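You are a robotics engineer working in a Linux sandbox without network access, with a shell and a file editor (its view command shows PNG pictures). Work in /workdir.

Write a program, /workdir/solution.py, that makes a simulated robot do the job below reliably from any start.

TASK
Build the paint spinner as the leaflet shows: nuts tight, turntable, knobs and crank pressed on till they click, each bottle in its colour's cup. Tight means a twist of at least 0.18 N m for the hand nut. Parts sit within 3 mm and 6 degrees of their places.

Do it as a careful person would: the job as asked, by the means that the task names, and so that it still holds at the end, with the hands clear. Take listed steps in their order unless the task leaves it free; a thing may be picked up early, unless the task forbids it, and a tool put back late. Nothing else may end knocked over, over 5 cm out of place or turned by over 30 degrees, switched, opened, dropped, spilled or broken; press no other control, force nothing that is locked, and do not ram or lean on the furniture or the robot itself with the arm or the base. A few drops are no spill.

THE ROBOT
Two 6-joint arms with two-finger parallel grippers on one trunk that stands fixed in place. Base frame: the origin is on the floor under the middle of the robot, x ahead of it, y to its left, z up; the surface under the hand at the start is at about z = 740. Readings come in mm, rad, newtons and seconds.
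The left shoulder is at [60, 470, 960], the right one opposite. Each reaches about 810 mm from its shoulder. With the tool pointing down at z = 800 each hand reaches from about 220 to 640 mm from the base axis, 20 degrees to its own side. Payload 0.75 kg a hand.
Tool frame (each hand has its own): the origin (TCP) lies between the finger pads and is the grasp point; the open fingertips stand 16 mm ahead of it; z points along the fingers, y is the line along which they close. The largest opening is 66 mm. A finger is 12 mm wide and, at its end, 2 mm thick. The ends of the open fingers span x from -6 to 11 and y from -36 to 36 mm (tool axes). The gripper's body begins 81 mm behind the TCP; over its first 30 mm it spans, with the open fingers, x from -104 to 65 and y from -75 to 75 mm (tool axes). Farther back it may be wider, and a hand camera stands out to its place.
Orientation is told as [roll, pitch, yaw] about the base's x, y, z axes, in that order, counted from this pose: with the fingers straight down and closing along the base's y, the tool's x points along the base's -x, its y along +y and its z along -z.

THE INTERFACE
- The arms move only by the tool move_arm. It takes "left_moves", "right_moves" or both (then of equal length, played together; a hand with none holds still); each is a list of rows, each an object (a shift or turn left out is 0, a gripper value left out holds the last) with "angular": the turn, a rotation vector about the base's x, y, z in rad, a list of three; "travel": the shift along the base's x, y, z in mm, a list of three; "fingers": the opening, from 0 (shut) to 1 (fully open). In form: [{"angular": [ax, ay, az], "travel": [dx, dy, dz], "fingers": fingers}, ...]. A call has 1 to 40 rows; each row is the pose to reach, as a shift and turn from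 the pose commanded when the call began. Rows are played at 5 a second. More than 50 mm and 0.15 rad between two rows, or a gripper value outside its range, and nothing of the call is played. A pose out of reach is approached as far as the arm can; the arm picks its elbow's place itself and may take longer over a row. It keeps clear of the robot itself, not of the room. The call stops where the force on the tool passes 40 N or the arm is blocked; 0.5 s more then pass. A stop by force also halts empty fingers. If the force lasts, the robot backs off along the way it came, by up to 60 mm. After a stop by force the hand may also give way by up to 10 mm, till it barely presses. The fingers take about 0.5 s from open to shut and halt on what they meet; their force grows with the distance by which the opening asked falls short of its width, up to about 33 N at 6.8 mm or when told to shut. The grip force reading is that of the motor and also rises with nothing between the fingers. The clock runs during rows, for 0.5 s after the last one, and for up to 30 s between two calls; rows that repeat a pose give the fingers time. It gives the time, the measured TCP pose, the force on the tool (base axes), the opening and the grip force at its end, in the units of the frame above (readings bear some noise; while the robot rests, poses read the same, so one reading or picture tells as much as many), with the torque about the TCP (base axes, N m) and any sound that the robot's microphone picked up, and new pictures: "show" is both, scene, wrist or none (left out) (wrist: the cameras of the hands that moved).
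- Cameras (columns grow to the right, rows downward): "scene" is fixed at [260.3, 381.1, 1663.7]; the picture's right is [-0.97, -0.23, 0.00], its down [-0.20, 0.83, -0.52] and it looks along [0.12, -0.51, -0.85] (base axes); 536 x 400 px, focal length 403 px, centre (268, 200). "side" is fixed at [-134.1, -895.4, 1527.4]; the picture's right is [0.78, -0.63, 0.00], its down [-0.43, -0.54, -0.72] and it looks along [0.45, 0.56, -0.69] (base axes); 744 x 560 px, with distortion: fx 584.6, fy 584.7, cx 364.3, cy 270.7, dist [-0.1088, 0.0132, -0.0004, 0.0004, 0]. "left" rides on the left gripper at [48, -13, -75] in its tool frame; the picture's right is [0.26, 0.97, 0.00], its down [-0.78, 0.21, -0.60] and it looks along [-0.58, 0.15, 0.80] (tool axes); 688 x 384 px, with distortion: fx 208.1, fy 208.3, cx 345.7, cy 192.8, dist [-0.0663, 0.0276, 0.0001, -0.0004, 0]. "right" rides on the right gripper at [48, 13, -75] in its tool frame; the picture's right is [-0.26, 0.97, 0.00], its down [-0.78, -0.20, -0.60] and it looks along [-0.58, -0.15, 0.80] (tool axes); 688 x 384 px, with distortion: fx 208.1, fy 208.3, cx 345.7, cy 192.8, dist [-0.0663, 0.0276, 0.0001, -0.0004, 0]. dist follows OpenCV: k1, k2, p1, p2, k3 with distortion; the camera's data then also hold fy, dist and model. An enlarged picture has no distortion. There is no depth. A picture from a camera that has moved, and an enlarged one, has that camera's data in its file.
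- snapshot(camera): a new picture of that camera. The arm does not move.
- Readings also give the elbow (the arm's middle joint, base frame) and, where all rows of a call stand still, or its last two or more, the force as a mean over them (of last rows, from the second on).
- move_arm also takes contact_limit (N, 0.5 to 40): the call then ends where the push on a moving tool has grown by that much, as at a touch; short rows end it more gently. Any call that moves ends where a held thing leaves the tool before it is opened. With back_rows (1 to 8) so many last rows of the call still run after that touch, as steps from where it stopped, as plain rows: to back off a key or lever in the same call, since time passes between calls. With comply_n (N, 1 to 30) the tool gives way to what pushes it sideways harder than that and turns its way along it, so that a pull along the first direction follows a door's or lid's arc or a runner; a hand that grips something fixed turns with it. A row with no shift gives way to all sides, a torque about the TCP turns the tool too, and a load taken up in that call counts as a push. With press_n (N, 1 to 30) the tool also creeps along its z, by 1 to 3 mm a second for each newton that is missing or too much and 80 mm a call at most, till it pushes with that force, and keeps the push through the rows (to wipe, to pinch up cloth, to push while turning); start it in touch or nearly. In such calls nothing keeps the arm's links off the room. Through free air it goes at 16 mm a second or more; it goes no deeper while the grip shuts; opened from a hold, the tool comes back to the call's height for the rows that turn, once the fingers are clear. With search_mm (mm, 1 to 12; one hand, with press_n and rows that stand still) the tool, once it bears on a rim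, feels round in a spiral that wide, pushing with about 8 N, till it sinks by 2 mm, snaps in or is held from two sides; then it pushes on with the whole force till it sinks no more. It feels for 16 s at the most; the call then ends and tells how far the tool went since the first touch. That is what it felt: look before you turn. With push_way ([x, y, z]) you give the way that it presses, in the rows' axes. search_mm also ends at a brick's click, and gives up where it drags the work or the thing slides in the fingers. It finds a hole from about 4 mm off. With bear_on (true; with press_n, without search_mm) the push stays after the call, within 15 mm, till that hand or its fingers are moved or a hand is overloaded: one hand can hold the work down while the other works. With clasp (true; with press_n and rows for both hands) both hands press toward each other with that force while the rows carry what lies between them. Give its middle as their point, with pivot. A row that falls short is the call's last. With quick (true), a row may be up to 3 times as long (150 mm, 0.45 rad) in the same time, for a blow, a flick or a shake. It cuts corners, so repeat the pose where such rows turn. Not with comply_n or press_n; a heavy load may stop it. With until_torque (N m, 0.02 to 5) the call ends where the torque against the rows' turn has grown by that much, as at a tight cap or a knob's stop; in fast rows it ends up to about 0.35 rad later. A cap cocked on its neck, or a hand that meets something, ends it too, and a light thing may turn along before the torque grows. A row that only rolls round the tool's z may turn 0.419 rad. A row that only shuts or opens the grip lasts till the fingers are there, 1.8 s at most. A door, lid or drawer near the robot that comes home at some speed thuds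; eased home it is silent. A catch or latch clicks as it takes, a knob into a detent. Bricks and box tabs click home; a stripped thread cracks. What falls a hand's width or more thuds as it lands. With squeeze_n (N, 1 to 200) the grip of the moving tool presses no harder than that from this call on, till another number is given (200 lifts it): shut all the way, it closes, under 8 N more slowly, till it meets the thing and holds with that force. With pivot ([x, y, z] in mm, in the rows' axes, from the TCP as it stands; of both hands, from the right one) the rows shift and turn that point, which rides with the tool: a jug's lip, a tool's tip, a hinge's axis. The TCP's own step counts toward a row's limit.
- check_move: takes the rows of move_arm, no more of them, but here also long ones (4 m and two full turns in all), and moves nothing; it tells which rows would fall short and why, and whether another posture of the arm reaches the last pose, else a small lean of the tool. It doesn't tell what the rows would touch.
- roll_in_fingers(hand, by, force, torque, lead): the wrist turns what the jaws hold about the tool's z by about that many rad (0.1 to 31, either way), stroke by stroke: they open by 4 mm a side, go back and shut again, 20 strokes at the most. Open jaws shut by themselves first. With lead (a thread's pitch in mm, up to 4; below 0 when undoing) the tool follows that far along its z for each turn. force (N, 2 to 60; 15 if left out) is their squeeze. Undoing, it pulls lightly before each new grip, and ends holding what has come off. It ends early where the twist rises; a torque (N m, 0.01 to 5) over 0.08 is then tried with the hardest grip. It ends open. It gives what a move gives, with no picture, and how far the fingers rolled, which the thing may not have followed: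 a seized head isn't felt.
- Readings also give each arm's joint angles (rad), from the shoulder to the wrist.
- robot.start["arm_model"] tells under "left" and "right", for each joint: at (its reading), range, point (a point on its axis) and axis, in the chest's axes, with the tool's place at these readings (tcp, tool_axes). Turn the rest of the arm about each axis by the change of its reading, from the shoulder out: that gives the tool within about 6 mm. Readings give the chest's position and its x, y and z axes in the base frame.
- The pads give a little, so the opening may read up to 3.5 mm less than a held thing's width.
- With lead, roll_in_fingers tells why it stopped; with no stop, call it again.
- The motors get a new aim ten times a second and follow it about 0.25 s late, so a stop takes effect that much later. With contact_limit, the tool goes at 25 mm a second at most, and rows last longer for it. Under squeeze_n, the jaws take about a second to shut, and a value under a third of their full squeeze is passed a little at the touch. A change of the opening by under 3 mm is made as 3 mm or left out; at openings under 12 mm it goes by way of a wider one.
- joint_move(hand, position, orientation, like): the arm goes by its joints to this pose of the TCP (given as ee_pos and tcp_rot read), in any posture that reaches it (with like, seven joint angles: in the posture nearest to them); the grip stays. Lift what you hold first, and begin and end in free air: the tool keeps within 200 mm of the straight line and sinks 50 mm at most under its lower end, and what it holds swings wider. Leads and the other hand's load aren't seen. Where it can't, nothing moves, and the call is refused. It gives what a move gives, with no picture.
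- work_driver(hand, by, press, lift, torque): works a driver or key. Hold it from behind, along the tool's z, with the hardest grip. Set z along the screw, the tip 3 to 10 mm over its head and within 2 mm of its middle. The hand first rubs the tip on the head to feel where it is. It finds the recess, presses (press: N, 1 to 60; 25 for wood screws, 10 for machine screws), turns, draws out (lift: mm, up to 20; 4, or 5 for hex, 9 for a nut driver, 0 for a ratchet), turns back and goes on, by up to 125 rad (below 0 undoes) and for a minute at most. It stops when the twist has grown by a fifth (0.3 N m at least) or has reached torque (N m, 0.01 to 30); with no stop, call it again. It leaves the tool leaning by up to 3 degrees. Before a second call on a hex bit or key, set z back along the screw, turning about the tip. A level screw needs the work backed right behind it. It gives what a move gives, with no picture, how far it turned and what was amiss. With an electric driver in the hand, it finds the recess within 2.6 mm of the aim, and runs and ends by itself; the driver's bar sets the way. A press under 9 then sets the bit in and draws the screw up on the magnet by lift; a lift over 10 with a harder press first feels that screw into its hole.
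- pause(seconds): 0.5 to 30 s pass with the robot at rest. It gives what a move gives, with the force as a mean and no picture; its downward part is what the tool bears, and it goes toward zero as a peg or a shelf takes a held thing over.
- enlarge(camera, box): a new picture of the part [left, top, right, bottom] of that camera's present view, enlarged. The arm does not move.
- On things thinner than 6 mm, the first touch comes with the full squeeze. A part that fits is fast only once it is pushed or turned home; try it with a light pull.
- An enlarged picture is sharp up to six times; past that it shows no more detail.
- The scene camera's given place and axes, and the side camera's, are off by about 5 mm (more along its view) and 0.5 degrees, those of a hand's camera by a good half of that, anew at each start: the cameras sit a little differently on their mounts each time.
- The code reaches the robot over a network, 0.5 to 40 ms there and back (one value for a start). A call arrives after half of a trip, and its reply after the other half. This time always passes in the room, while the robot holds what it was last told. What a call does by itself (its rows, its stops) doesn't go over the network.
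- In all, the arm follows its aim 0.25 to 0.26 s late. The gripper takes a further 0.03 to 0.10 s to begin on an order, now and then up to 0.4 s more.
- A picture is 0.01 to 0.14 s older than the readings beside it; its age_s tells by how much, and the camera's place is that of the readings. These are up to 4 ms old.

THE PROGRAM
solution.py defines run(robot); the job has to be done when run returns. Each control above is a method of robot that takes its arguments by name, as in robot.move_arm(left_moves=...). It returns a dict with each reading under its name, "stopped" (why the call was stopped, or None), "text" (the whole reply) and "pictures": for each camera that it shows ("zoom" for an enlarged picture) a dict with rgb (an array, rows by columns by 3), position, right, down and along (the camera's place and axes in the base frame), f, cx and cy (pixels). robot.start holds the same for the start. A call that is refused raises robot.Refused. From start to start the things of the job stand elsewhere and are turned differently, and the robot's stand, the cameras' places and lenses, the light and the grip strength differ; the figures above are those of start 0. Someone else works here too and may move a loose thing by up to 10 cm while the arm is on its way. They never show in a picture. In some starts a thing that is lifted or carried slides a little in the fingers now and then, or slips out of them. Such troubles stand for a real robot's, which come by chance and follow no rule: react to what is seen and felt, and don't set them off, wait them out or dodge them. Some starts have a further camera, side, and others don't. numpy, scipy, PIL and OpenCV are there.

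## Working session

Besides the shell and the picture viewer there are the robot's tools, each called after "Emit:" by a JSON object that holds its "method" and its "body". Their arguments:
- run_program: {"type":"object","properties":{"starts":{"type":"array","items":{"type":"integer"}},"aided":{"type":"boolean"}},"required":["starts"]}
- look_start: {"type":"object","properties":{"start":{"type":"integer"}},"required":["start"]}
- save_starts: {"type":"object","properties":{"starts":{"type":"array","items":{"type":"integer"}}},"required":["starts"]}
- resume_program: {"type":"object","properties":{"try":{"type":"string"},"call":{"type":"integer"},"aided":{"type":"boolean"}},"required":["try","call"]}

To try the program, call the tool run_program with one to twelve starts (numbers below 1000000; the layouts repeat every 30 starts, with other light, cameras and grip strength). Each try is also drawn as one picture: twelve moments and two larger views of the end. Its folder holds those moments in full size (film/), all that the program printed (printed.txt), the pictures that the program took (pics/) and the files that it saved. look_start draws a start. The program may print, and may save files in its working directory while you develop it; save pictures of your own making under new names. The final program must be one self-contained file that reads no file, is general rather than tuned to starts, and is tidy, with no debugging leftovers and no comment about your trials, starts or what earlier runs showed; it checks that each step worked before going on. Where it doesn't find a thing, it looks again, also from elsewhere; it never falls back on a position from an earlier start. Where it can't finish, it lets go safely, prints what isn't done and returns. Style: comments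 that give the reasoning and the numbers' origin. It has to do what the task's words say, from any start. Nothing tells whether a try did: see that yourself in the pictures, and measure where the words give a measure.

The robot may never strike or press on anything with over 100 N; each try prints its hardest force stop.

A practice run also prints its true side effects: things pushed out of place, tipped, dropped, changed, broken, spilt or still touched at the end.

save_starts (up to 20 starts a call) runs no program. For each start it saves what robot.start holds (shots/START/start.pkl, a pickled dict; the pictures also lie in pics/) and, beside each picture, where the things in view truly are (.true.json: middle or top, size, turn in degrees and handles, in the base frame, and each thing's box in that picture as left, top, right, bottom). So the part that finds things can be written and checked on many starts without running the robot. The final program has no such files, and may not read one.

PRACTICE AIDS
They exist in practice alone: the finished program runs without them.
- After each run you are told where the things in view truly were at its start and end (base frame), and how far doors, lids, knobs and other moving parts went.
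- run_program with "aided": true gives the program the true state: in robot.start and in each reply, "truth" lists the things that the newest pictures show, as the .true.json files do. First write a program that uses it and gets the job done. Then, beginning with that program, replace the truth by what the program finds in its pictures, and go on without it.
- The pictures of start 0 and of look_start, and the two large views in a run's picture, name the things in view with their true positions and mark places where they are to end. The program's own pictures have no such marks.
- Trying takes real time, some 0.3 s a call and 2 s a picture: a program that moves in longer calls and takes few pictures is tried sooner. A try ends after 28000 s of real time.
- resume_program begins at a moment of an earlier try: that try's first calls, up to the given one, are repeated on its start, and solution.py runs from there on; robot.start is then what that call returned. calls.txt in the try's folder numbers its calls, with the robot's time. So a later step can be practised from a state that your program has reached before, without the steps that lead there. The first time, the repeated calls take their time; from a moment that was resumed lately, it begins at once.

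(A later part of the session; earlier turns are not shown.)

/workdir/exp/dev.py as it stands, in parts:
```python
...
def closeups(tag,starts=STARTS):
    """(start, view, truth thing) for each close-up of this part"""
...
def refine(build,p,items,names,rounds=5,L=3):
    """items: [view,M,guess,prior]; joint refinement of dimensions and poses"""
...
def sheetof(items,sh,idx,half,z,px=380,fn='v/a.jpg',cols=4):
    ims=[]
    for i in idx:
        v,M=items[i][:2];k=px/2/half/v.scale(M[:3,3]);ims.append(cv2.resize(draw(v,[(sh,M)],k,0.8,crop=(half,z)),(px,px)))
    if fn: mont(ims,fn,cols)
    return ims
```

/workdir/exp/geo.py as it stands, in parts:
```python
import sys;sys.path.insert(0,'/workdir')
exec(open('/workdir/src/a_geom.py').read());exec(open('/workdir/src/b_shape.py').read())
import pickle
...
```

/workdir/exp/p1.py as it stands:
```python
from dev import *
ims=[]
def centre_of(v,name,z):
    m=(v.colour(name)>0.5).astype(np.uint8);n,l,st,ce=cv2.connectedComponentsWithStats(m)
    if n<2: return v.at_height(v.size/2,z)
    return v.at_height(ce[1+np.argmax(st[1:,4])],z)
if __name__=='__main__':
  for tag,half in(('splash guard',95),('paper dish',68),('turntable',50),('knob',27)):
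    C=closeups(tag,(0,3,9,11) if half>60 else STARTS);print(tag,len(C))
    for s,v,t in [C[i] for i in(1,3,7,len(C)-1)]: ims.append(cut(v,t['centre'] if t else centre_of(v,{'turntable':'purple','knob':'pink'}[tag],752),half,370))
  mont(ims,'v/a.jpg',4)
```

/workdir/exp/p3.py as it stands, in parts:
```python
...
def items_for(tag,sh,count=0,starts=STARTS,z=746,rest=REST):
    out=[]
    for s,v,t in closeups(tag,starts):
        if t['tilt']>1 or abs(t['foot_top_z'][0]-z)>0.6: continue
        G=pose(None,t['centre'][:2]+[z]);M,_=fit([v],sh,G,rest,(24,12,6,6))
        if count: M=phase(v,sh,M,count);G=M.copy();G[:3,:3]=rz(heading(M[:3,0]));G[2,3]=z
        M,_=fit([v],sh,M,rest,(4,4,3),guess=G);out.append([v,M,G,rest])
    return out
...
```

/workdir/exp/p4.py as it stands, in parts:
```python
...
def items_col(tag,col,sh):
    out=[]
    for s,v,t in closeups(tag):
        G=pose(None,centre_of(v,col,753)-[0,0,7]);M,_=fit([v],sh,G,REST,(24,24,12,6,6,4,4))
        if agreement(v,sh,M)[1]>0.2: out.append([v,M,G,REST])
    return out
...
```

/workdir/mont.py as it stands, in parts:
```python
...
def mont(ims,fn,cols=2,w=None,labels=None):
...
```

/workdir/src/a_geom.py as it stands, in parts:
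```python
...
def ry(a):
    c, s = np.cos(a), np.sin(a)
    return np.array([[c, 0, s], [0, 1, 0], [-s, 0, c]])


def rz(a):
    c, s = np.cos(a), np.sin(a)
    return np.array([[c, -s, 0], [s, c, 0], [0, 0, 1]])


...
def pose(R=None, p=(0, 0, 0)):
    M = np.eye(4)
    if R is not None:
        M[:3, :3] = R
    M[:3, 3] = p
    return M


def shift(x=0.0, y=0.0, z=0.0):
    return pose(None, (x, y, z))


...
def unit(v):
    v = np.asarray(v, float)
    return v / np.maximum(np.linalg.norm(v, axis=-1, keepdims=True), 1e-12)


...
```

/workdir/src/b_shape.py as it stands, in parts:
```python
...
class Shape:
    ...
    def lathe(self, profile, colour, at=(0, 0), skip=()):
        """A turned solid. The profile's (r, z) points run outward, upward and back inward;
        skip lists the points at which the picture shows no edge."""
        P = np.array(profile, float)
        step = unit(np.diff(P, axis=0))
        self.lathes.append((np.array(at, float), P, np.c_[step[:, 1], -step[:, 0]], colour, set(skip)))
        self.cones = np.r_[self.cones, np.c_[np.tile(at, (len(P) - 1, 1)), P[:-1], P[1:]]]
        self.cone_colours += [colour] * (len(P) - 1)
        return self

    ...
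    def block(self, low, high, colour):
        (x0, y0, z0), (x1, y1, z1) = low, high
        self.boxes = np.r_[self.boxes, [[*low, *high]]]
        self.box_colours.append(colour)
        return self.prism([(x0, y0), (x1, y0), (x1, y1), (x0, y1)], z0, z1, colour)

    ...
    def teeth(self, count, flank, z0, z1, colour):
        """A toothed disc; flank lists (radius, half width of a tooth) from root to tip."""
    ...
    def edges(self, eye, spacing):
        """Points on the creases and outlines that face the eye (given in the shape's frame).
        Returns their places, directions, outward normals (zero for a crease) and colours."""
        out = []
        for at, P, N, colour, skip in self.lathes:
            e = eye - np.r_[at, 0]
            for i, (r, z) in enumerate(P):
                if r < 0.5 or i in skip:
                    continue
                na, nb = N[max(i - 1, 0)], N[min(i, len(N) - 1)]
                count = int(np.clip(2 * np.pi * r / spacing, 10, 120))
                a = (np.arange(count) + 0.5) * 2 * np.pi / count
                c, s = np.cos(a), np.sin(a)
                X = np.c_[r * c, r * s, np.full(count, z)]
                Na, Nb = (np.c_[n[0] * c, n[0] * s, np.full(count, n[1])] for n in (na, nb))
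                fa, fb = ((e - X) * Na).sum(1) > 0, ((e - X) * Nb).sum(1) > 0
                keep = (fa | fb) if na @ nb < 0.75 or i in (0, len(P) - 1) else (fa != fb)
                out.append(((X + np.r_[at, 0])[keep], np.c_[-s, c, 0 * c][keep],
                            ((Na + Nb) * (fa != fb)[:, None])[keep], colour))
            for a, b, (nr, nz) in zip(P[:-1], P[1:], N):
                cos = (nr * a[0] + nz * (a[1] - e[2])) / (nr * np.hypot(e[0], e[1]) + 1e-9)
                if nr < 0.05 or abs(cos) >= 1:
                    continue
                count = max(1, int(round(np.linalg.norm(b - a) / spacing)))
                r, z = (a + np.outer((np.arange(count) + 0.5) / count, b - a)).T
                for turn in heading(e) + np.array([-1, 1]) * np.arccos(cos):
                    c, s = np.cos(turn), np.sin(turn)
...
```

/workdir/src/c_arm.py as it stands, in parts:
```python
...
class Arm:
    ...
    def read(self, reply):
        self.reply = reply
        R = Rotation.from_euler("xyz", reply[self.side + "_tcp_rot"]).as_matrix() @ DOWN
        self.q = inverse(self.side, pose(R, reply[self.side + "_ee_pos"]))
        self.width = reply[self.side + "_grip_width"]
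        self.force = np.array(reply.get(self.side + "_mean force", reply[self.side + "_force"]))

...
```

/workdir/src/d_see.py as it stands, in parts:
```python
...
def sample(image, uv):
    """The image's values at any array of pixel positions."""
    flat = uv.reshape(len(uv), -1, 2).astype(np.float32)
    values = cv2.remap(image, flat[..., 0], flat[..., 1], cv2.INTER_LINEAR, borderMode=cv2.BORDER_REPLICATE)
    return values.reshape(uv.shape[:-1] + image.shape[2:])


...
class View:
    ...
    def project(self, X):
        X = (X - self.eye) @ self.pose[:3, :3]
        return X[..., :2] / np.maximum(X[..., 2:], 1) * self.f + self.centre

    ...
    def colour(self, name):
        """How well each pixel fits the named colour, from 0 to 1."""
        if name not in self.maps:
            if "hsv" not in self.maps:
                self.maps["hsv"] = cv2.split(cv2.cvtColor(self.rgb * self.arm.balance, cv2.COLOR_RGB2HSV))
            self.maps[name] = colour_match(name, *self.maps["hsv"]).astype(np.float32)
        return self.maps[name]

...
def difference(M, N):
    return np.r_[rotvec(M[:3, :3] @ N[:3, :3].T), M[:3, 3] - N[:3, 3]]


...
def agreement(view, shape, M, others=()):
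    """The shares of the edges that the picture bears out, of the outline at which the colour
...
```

View /workdir/v/a.jpg

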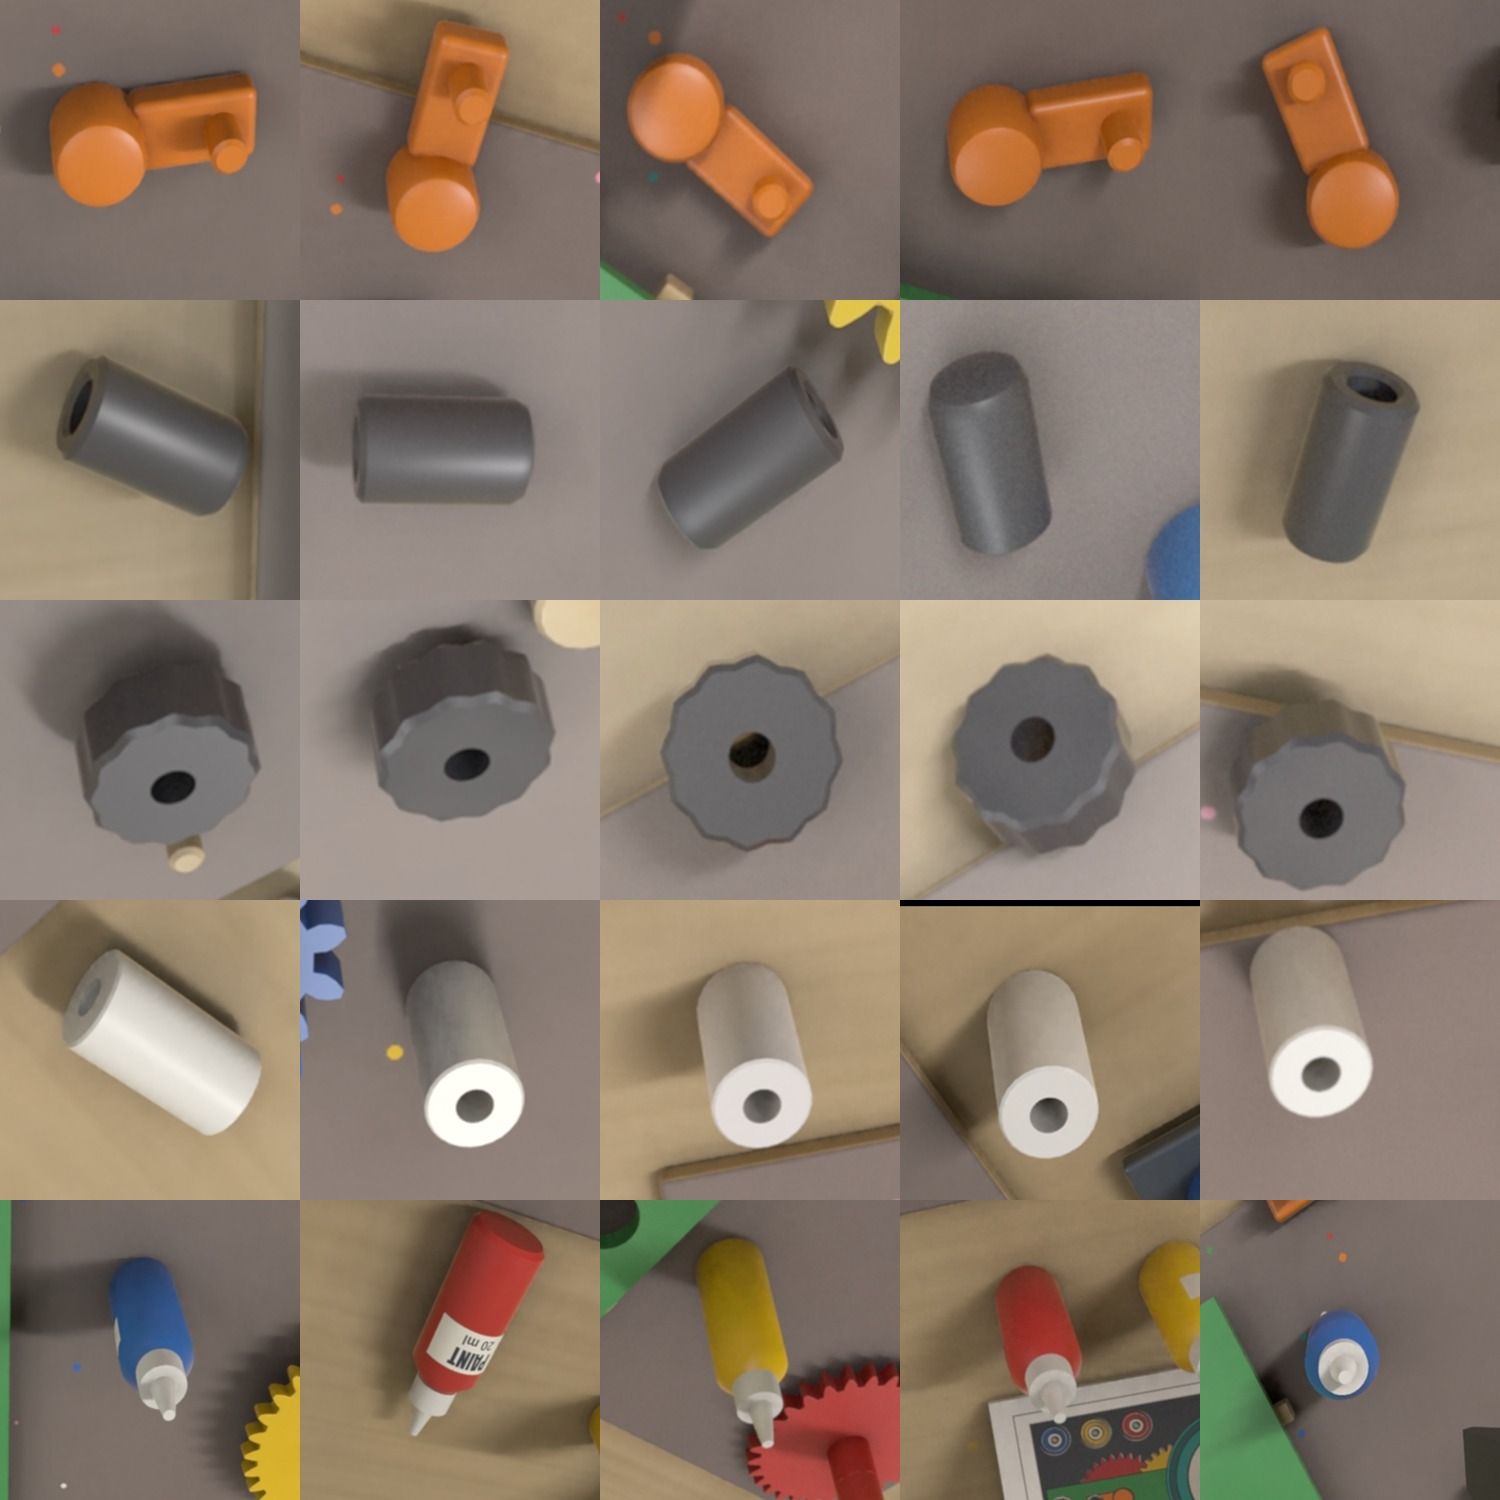

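View /workdir/v/b.jpg

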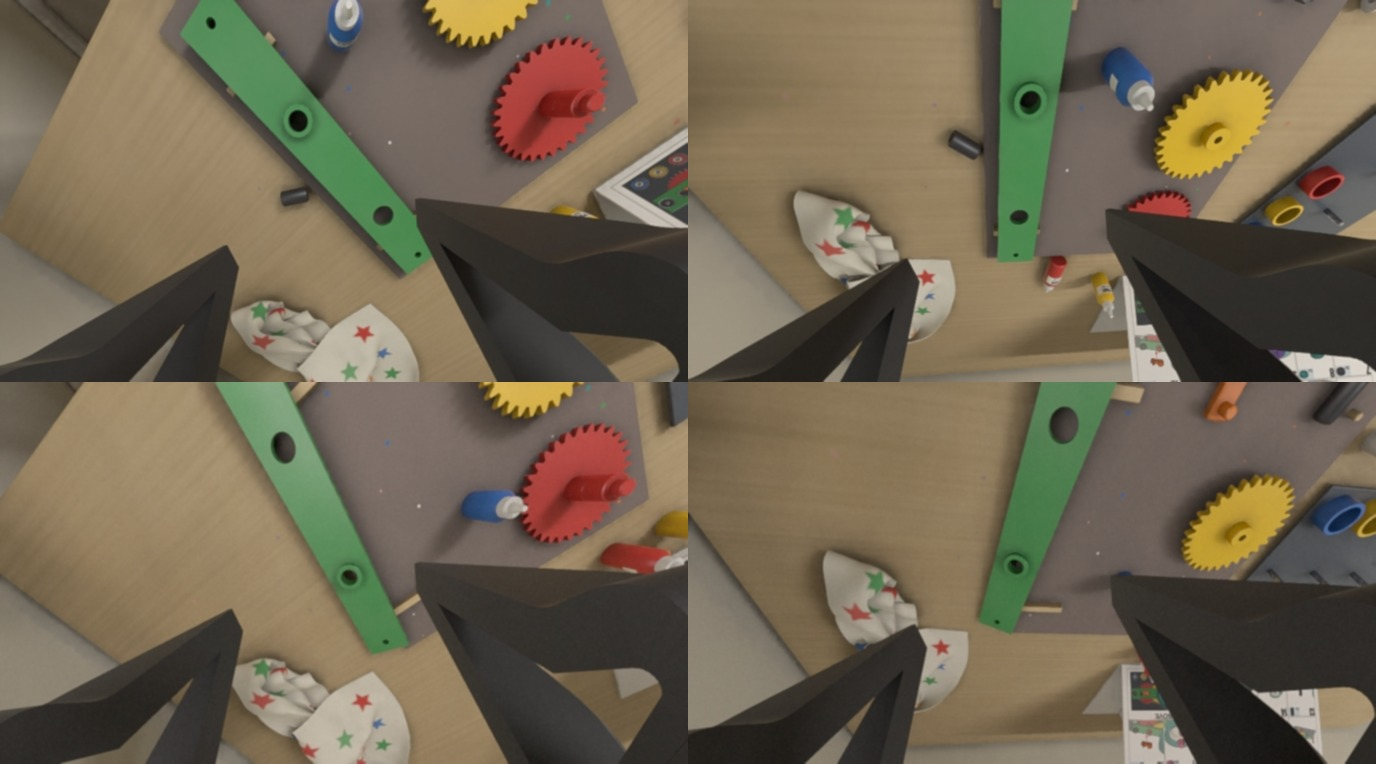

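```bash
cd /workdir && rm -f v/a.jpg v/b.jpg && python3 - <<'EOF'
s=open('src/b_shape.py').read()
s=s.replace('''        step = unit(np.diff(P, axis=0))
        self.lathes.append((np.array(at, float), P, np.c_[step[:, 1], -step[:, 0]], colour, set(skip)))''','''        step = unit(np.diff(P, axis=0))
        closed = np.allclose(P[0], P[-1])
        self.lathes.append((np.array(at, float), P, np.c_[step[:, 1], -step[:, 0]], colour, set(skip), closed))''')
s=s.replace('''for at, P, N, colour, skip in self.lathes:''','''for at, P, N, colour, skip, closed in self.lathes:''')
s=s.replace('''            for i, (r, z) in enumerate(P):''','''            for i, (r, z) in enumerate(P[:len(P) - closed]):''')
s=s.replace('''N[max(i - 1, 0)], N[min(i, len(N) - 1)]''','''N[i - 1 if i or closed else 0], N[min(i, len(N) - 1)]''')
s=s.replace("((Na + Nb) * (fa != fb)[:, None])[keep], colour))","(unit(Na + Nb) * (fa != fb)[:, None])[keep], colour))")
open('src/b_shape.py','w').write(s)
EOF
cat > exp/p6.py <<'EOF'
from p4 import *
def knob(p): return Shape().lathe([(0,0),(p['r'],0),(p['r'],2),(p['rh'],2),(p['rh'],p['h']-p['c']),(p['rh2'],p['h']),(0,p['h'])],'pink')
def crank(p): return Shape().lathe([(0,0),(p['r'],0),(p['r'],p['h']-1.2),(p['r']-1.2,p['h']),(0,p['h'])],'orange').block((8,-p['w'],p['z0']),(p['l'],p['w'],p['z1']),'orange').lathe([(p['rp'],p['z1']),(p['rp'],p['hp']-.6),(p['rp']-.6,p['hp']),(0,p['hp'])],'orange',(p['x'],0))
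def grip(p): return Shape().lathe([(p['rb'],8),(p['rb'],0),(p['r']-1,0),(p['r'],1),(p['r'],p['h']-p['c']),(p['rt'],p['h']),(0,p['h'])],'black',skip=(0,))
def nut(p): return Shape().teeth(12,[(p['r0'],p['w0']),(p['r1'],.3)],0,p['h'],'black').lathe([(p['rb']+2,p['h']+.05),(p['rb'],p['h']+.05),(p['rb'],p['h']-3)],'black',skip=(0,2))
def spacer(p): return Shape().lathe([(p['rb'],0),(p['r'],0),(p['r'],p['h']),(p['rb'],p['h']),(p['rb'],0)],'white')
def bottle(p,c='red'): return Shape().lathe([(0,0),(p['r']-1,0),(p['r'],1),(p['r'],p['z1']),(p['rn'],p['z2'])],c,skip=(4,)).lathe([(p['rn'],p['z2']),(p['rn'],p['z3']),(p['r4'],p['z3']),(p['r5'],p['h']),(0,p['h'])],'white')
def bridge(p):
    s=Shape().block((-p['a'],-p['b'],0),(p['a'],p['b'],p['t']),'green').lathe([(p['ro'],p['t']),(p['ro'],p['h']),(p['ri'],p['h']),(p['ri'],p['t']+1)],'green',(p['xs'],0),skip=(3,))
    for x,r in((p['xc'],p['rc']),(-p['xp'],p['rp']),(p['xp'],p['rp'])): s.lathe([(r+1,p['t']+.02),(r,p['t']+.02),(r,p['t']-.3)],'green',(x,0),skip=(0,2))
    return s
def best(v,sh,Gs,rest):
    R=[]
    for G in Gs:
        M,_=fit([v],sh,G,rest,(24,12,6,6,4,4));G=G.copy();G[:3,:3]=rz(difference(M,G)[2])@G[:3,:3];R.append((sum(agreement(v,sh,M)[:2]),M,G))
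    a,M,G=max(R,key=lambda r:r[0]);return [[v,M,G,rest]] if a>0.8 else []
if __name__=='__main__':
  ims=[];st=(0,3,9,13,20,27)
  def go(tag,b,p,I,fix,half,z):
    global ims
    print(tag,len(I));N=[k for k in p if k not in fix];p=refine(b,p,I,N,5,4);p=refine(b,p,I,N,3,2);ims+=sheetof(I,b(p),(1,len(I)-2),half,z,370,None)
  p=dict(r=18,rh=13,rh2=12,c=2,h=23);go('knob',knob,p,items_col('knob','pink',knob(p)),(),28,10)
  p=dict(r=10.5,h=16,w=7,l=36.5,z0=0,z1=9,rp=4,hp=21,x=30);I=[]
  for s,v,t in closeups('crank',st):
      if t['tilt']==0: I+=best(v,crank(p),[pose(rz(np.radians(t['yaw'])+a),t['centre'][:2]+[t['foot_top_z'][0]])@shift(-13) for a in np.arange(4)*np.pi/2],REST)
  go('crank',crank,p,I,('hp',),45,8)
  p=dict(r=8,rb=4,h=28,c=2,rt=6.5);I=[]
  for s,v,t in closeups('crank grip',st):
      if t['tilt']>80: I+=best(v,grip(p),[pose(rz(a)@ry(np.pi/2),t['centre'][:2]+[t['foot_top_z'][0]+8])@shift(0,0,-14) for a in np.arange(12)*np.pi/6],REST)
  go('grip',grip,p,I,(),24,14)
  p=dict(r0=12.1,w0=2.9,r1=13,h=15,rb=3);go('nut',nut,p,items_for('hand nut',nut(p),12,st),('w0',),22,8)
  p=dict(r=9,rb=3.6,h=34);go('spacer',spacer,p,items_for('spacer',spacer(p),0,st),(),28,17)
  p=dict(r=12,z1=48,z2=53,rn=7,z3=62,r4=3.5,r5=1.5,h=75);I=[]
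  for s,v,t in closeups('squeeze bottle'):
      if t['tilt']==0 and sample(v.colour('red'),v.project(np.array([t['centre']],float)-[0,0,20]))[0]>.5: I+=best(v,bottle(p),[pose(None,t['centre'][:2]+[t['foot_top_z'][0]])],REST)
  go('bottle',bottle,p,I,(),50,37)
  p=dict(a=150,b=23,t=4,h=12,ro=13,ri=8.5,xs=-45.1,xc=75.3,rc=10,xp=137.55,rp=3.6);I=[]
  for s,v,t in closeups('gear bridge'):
      if t['tilt']==0: I+=best(v,bridge(p),[pose(rz(np.radians(t['yaw'])+a),t['centre'][:2]+[756]) for a in np.arange(4)*np.pi/2],REST)
  go('bridge',bridge,p,I,('h',),120,5)
  mont(ims,'v/a.jpg',4)
EOF
time python3 exp/p6.py
```

```text
knob 15
r=18.06,rh=12.98,rh2=12.07,c=1.91,h=22.55  agree [0.85 0.79 0.99]
r=18.05,rh=12.99,rh2=12.04,c=1.94,h=22.55  agree [0.85 0.78 0.99]
crank 17
r=10.58,h=15.77,w=7.17,l=35.63,z0=-0.87,z1=8.54,rp=4.04,x=29.47  agree [0.71 0.8  1.  ]
r=10.57,h=15.64,w=7.14,l=35.61,z0=-1.19,z1=8.33,rp=4.06,x=29.40  agree [0.7  0.79 1.  ]
grip 15
r=7.78,rb=4.89,h=27.29,c=1.99,rt=6.64  agree [0.94 0.32 1.  ]
r=7.78,rb=4.92,h=27.08,c=2.04,rt=6.85  agree [0.95 0.32 1.  ]
nut 32
r0=12.12,r1=12.91,h=14.72,rb=3.13  agree [0.7  0.41 0.99]
r0=12.11,r1=12.89,h=14.73,rb=3.16  agree [0.67 0.41 0.99]
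spacer 18
r=9.03,rb=3.37,h=33.01  agree [0.86 0.39 0.98]
r=9.04,rb=3.37,h=32.88  agree [0.85 0.39 0.98]
bottle 10
r=11.84,z1=45.85,z2=51.69,rn=7.55,z3=60.82,r4=4.01,r5=1.89,h=74.80  agree [0.94 0.7  1.  ]
r=11.86,z1=45.68,z2=51.44,rn=7.56,z3=60.58,r4=4.01,r5=1.89,h=74.55  agree [0.93 0.71 1.  ]
bridge 30
a=149.48,b=23.06,t=5.69,ro=12.47,ri=8.01,xs=-44.92,xc=74.77,rc=10.11,xp=136.55,rp=3.03  agree [0.95 0.97 0.87]
a=149.51,b=23.09,t=5.72,ro=12.49,ri=8.02,xs=-44.85,xc=74.84,rc=10.11,xp=136.60,rp=3.01  agree [0.94 0.96 0.87]
real	0m19.636s
user	0m19.554s
sys	0m0.466s
```

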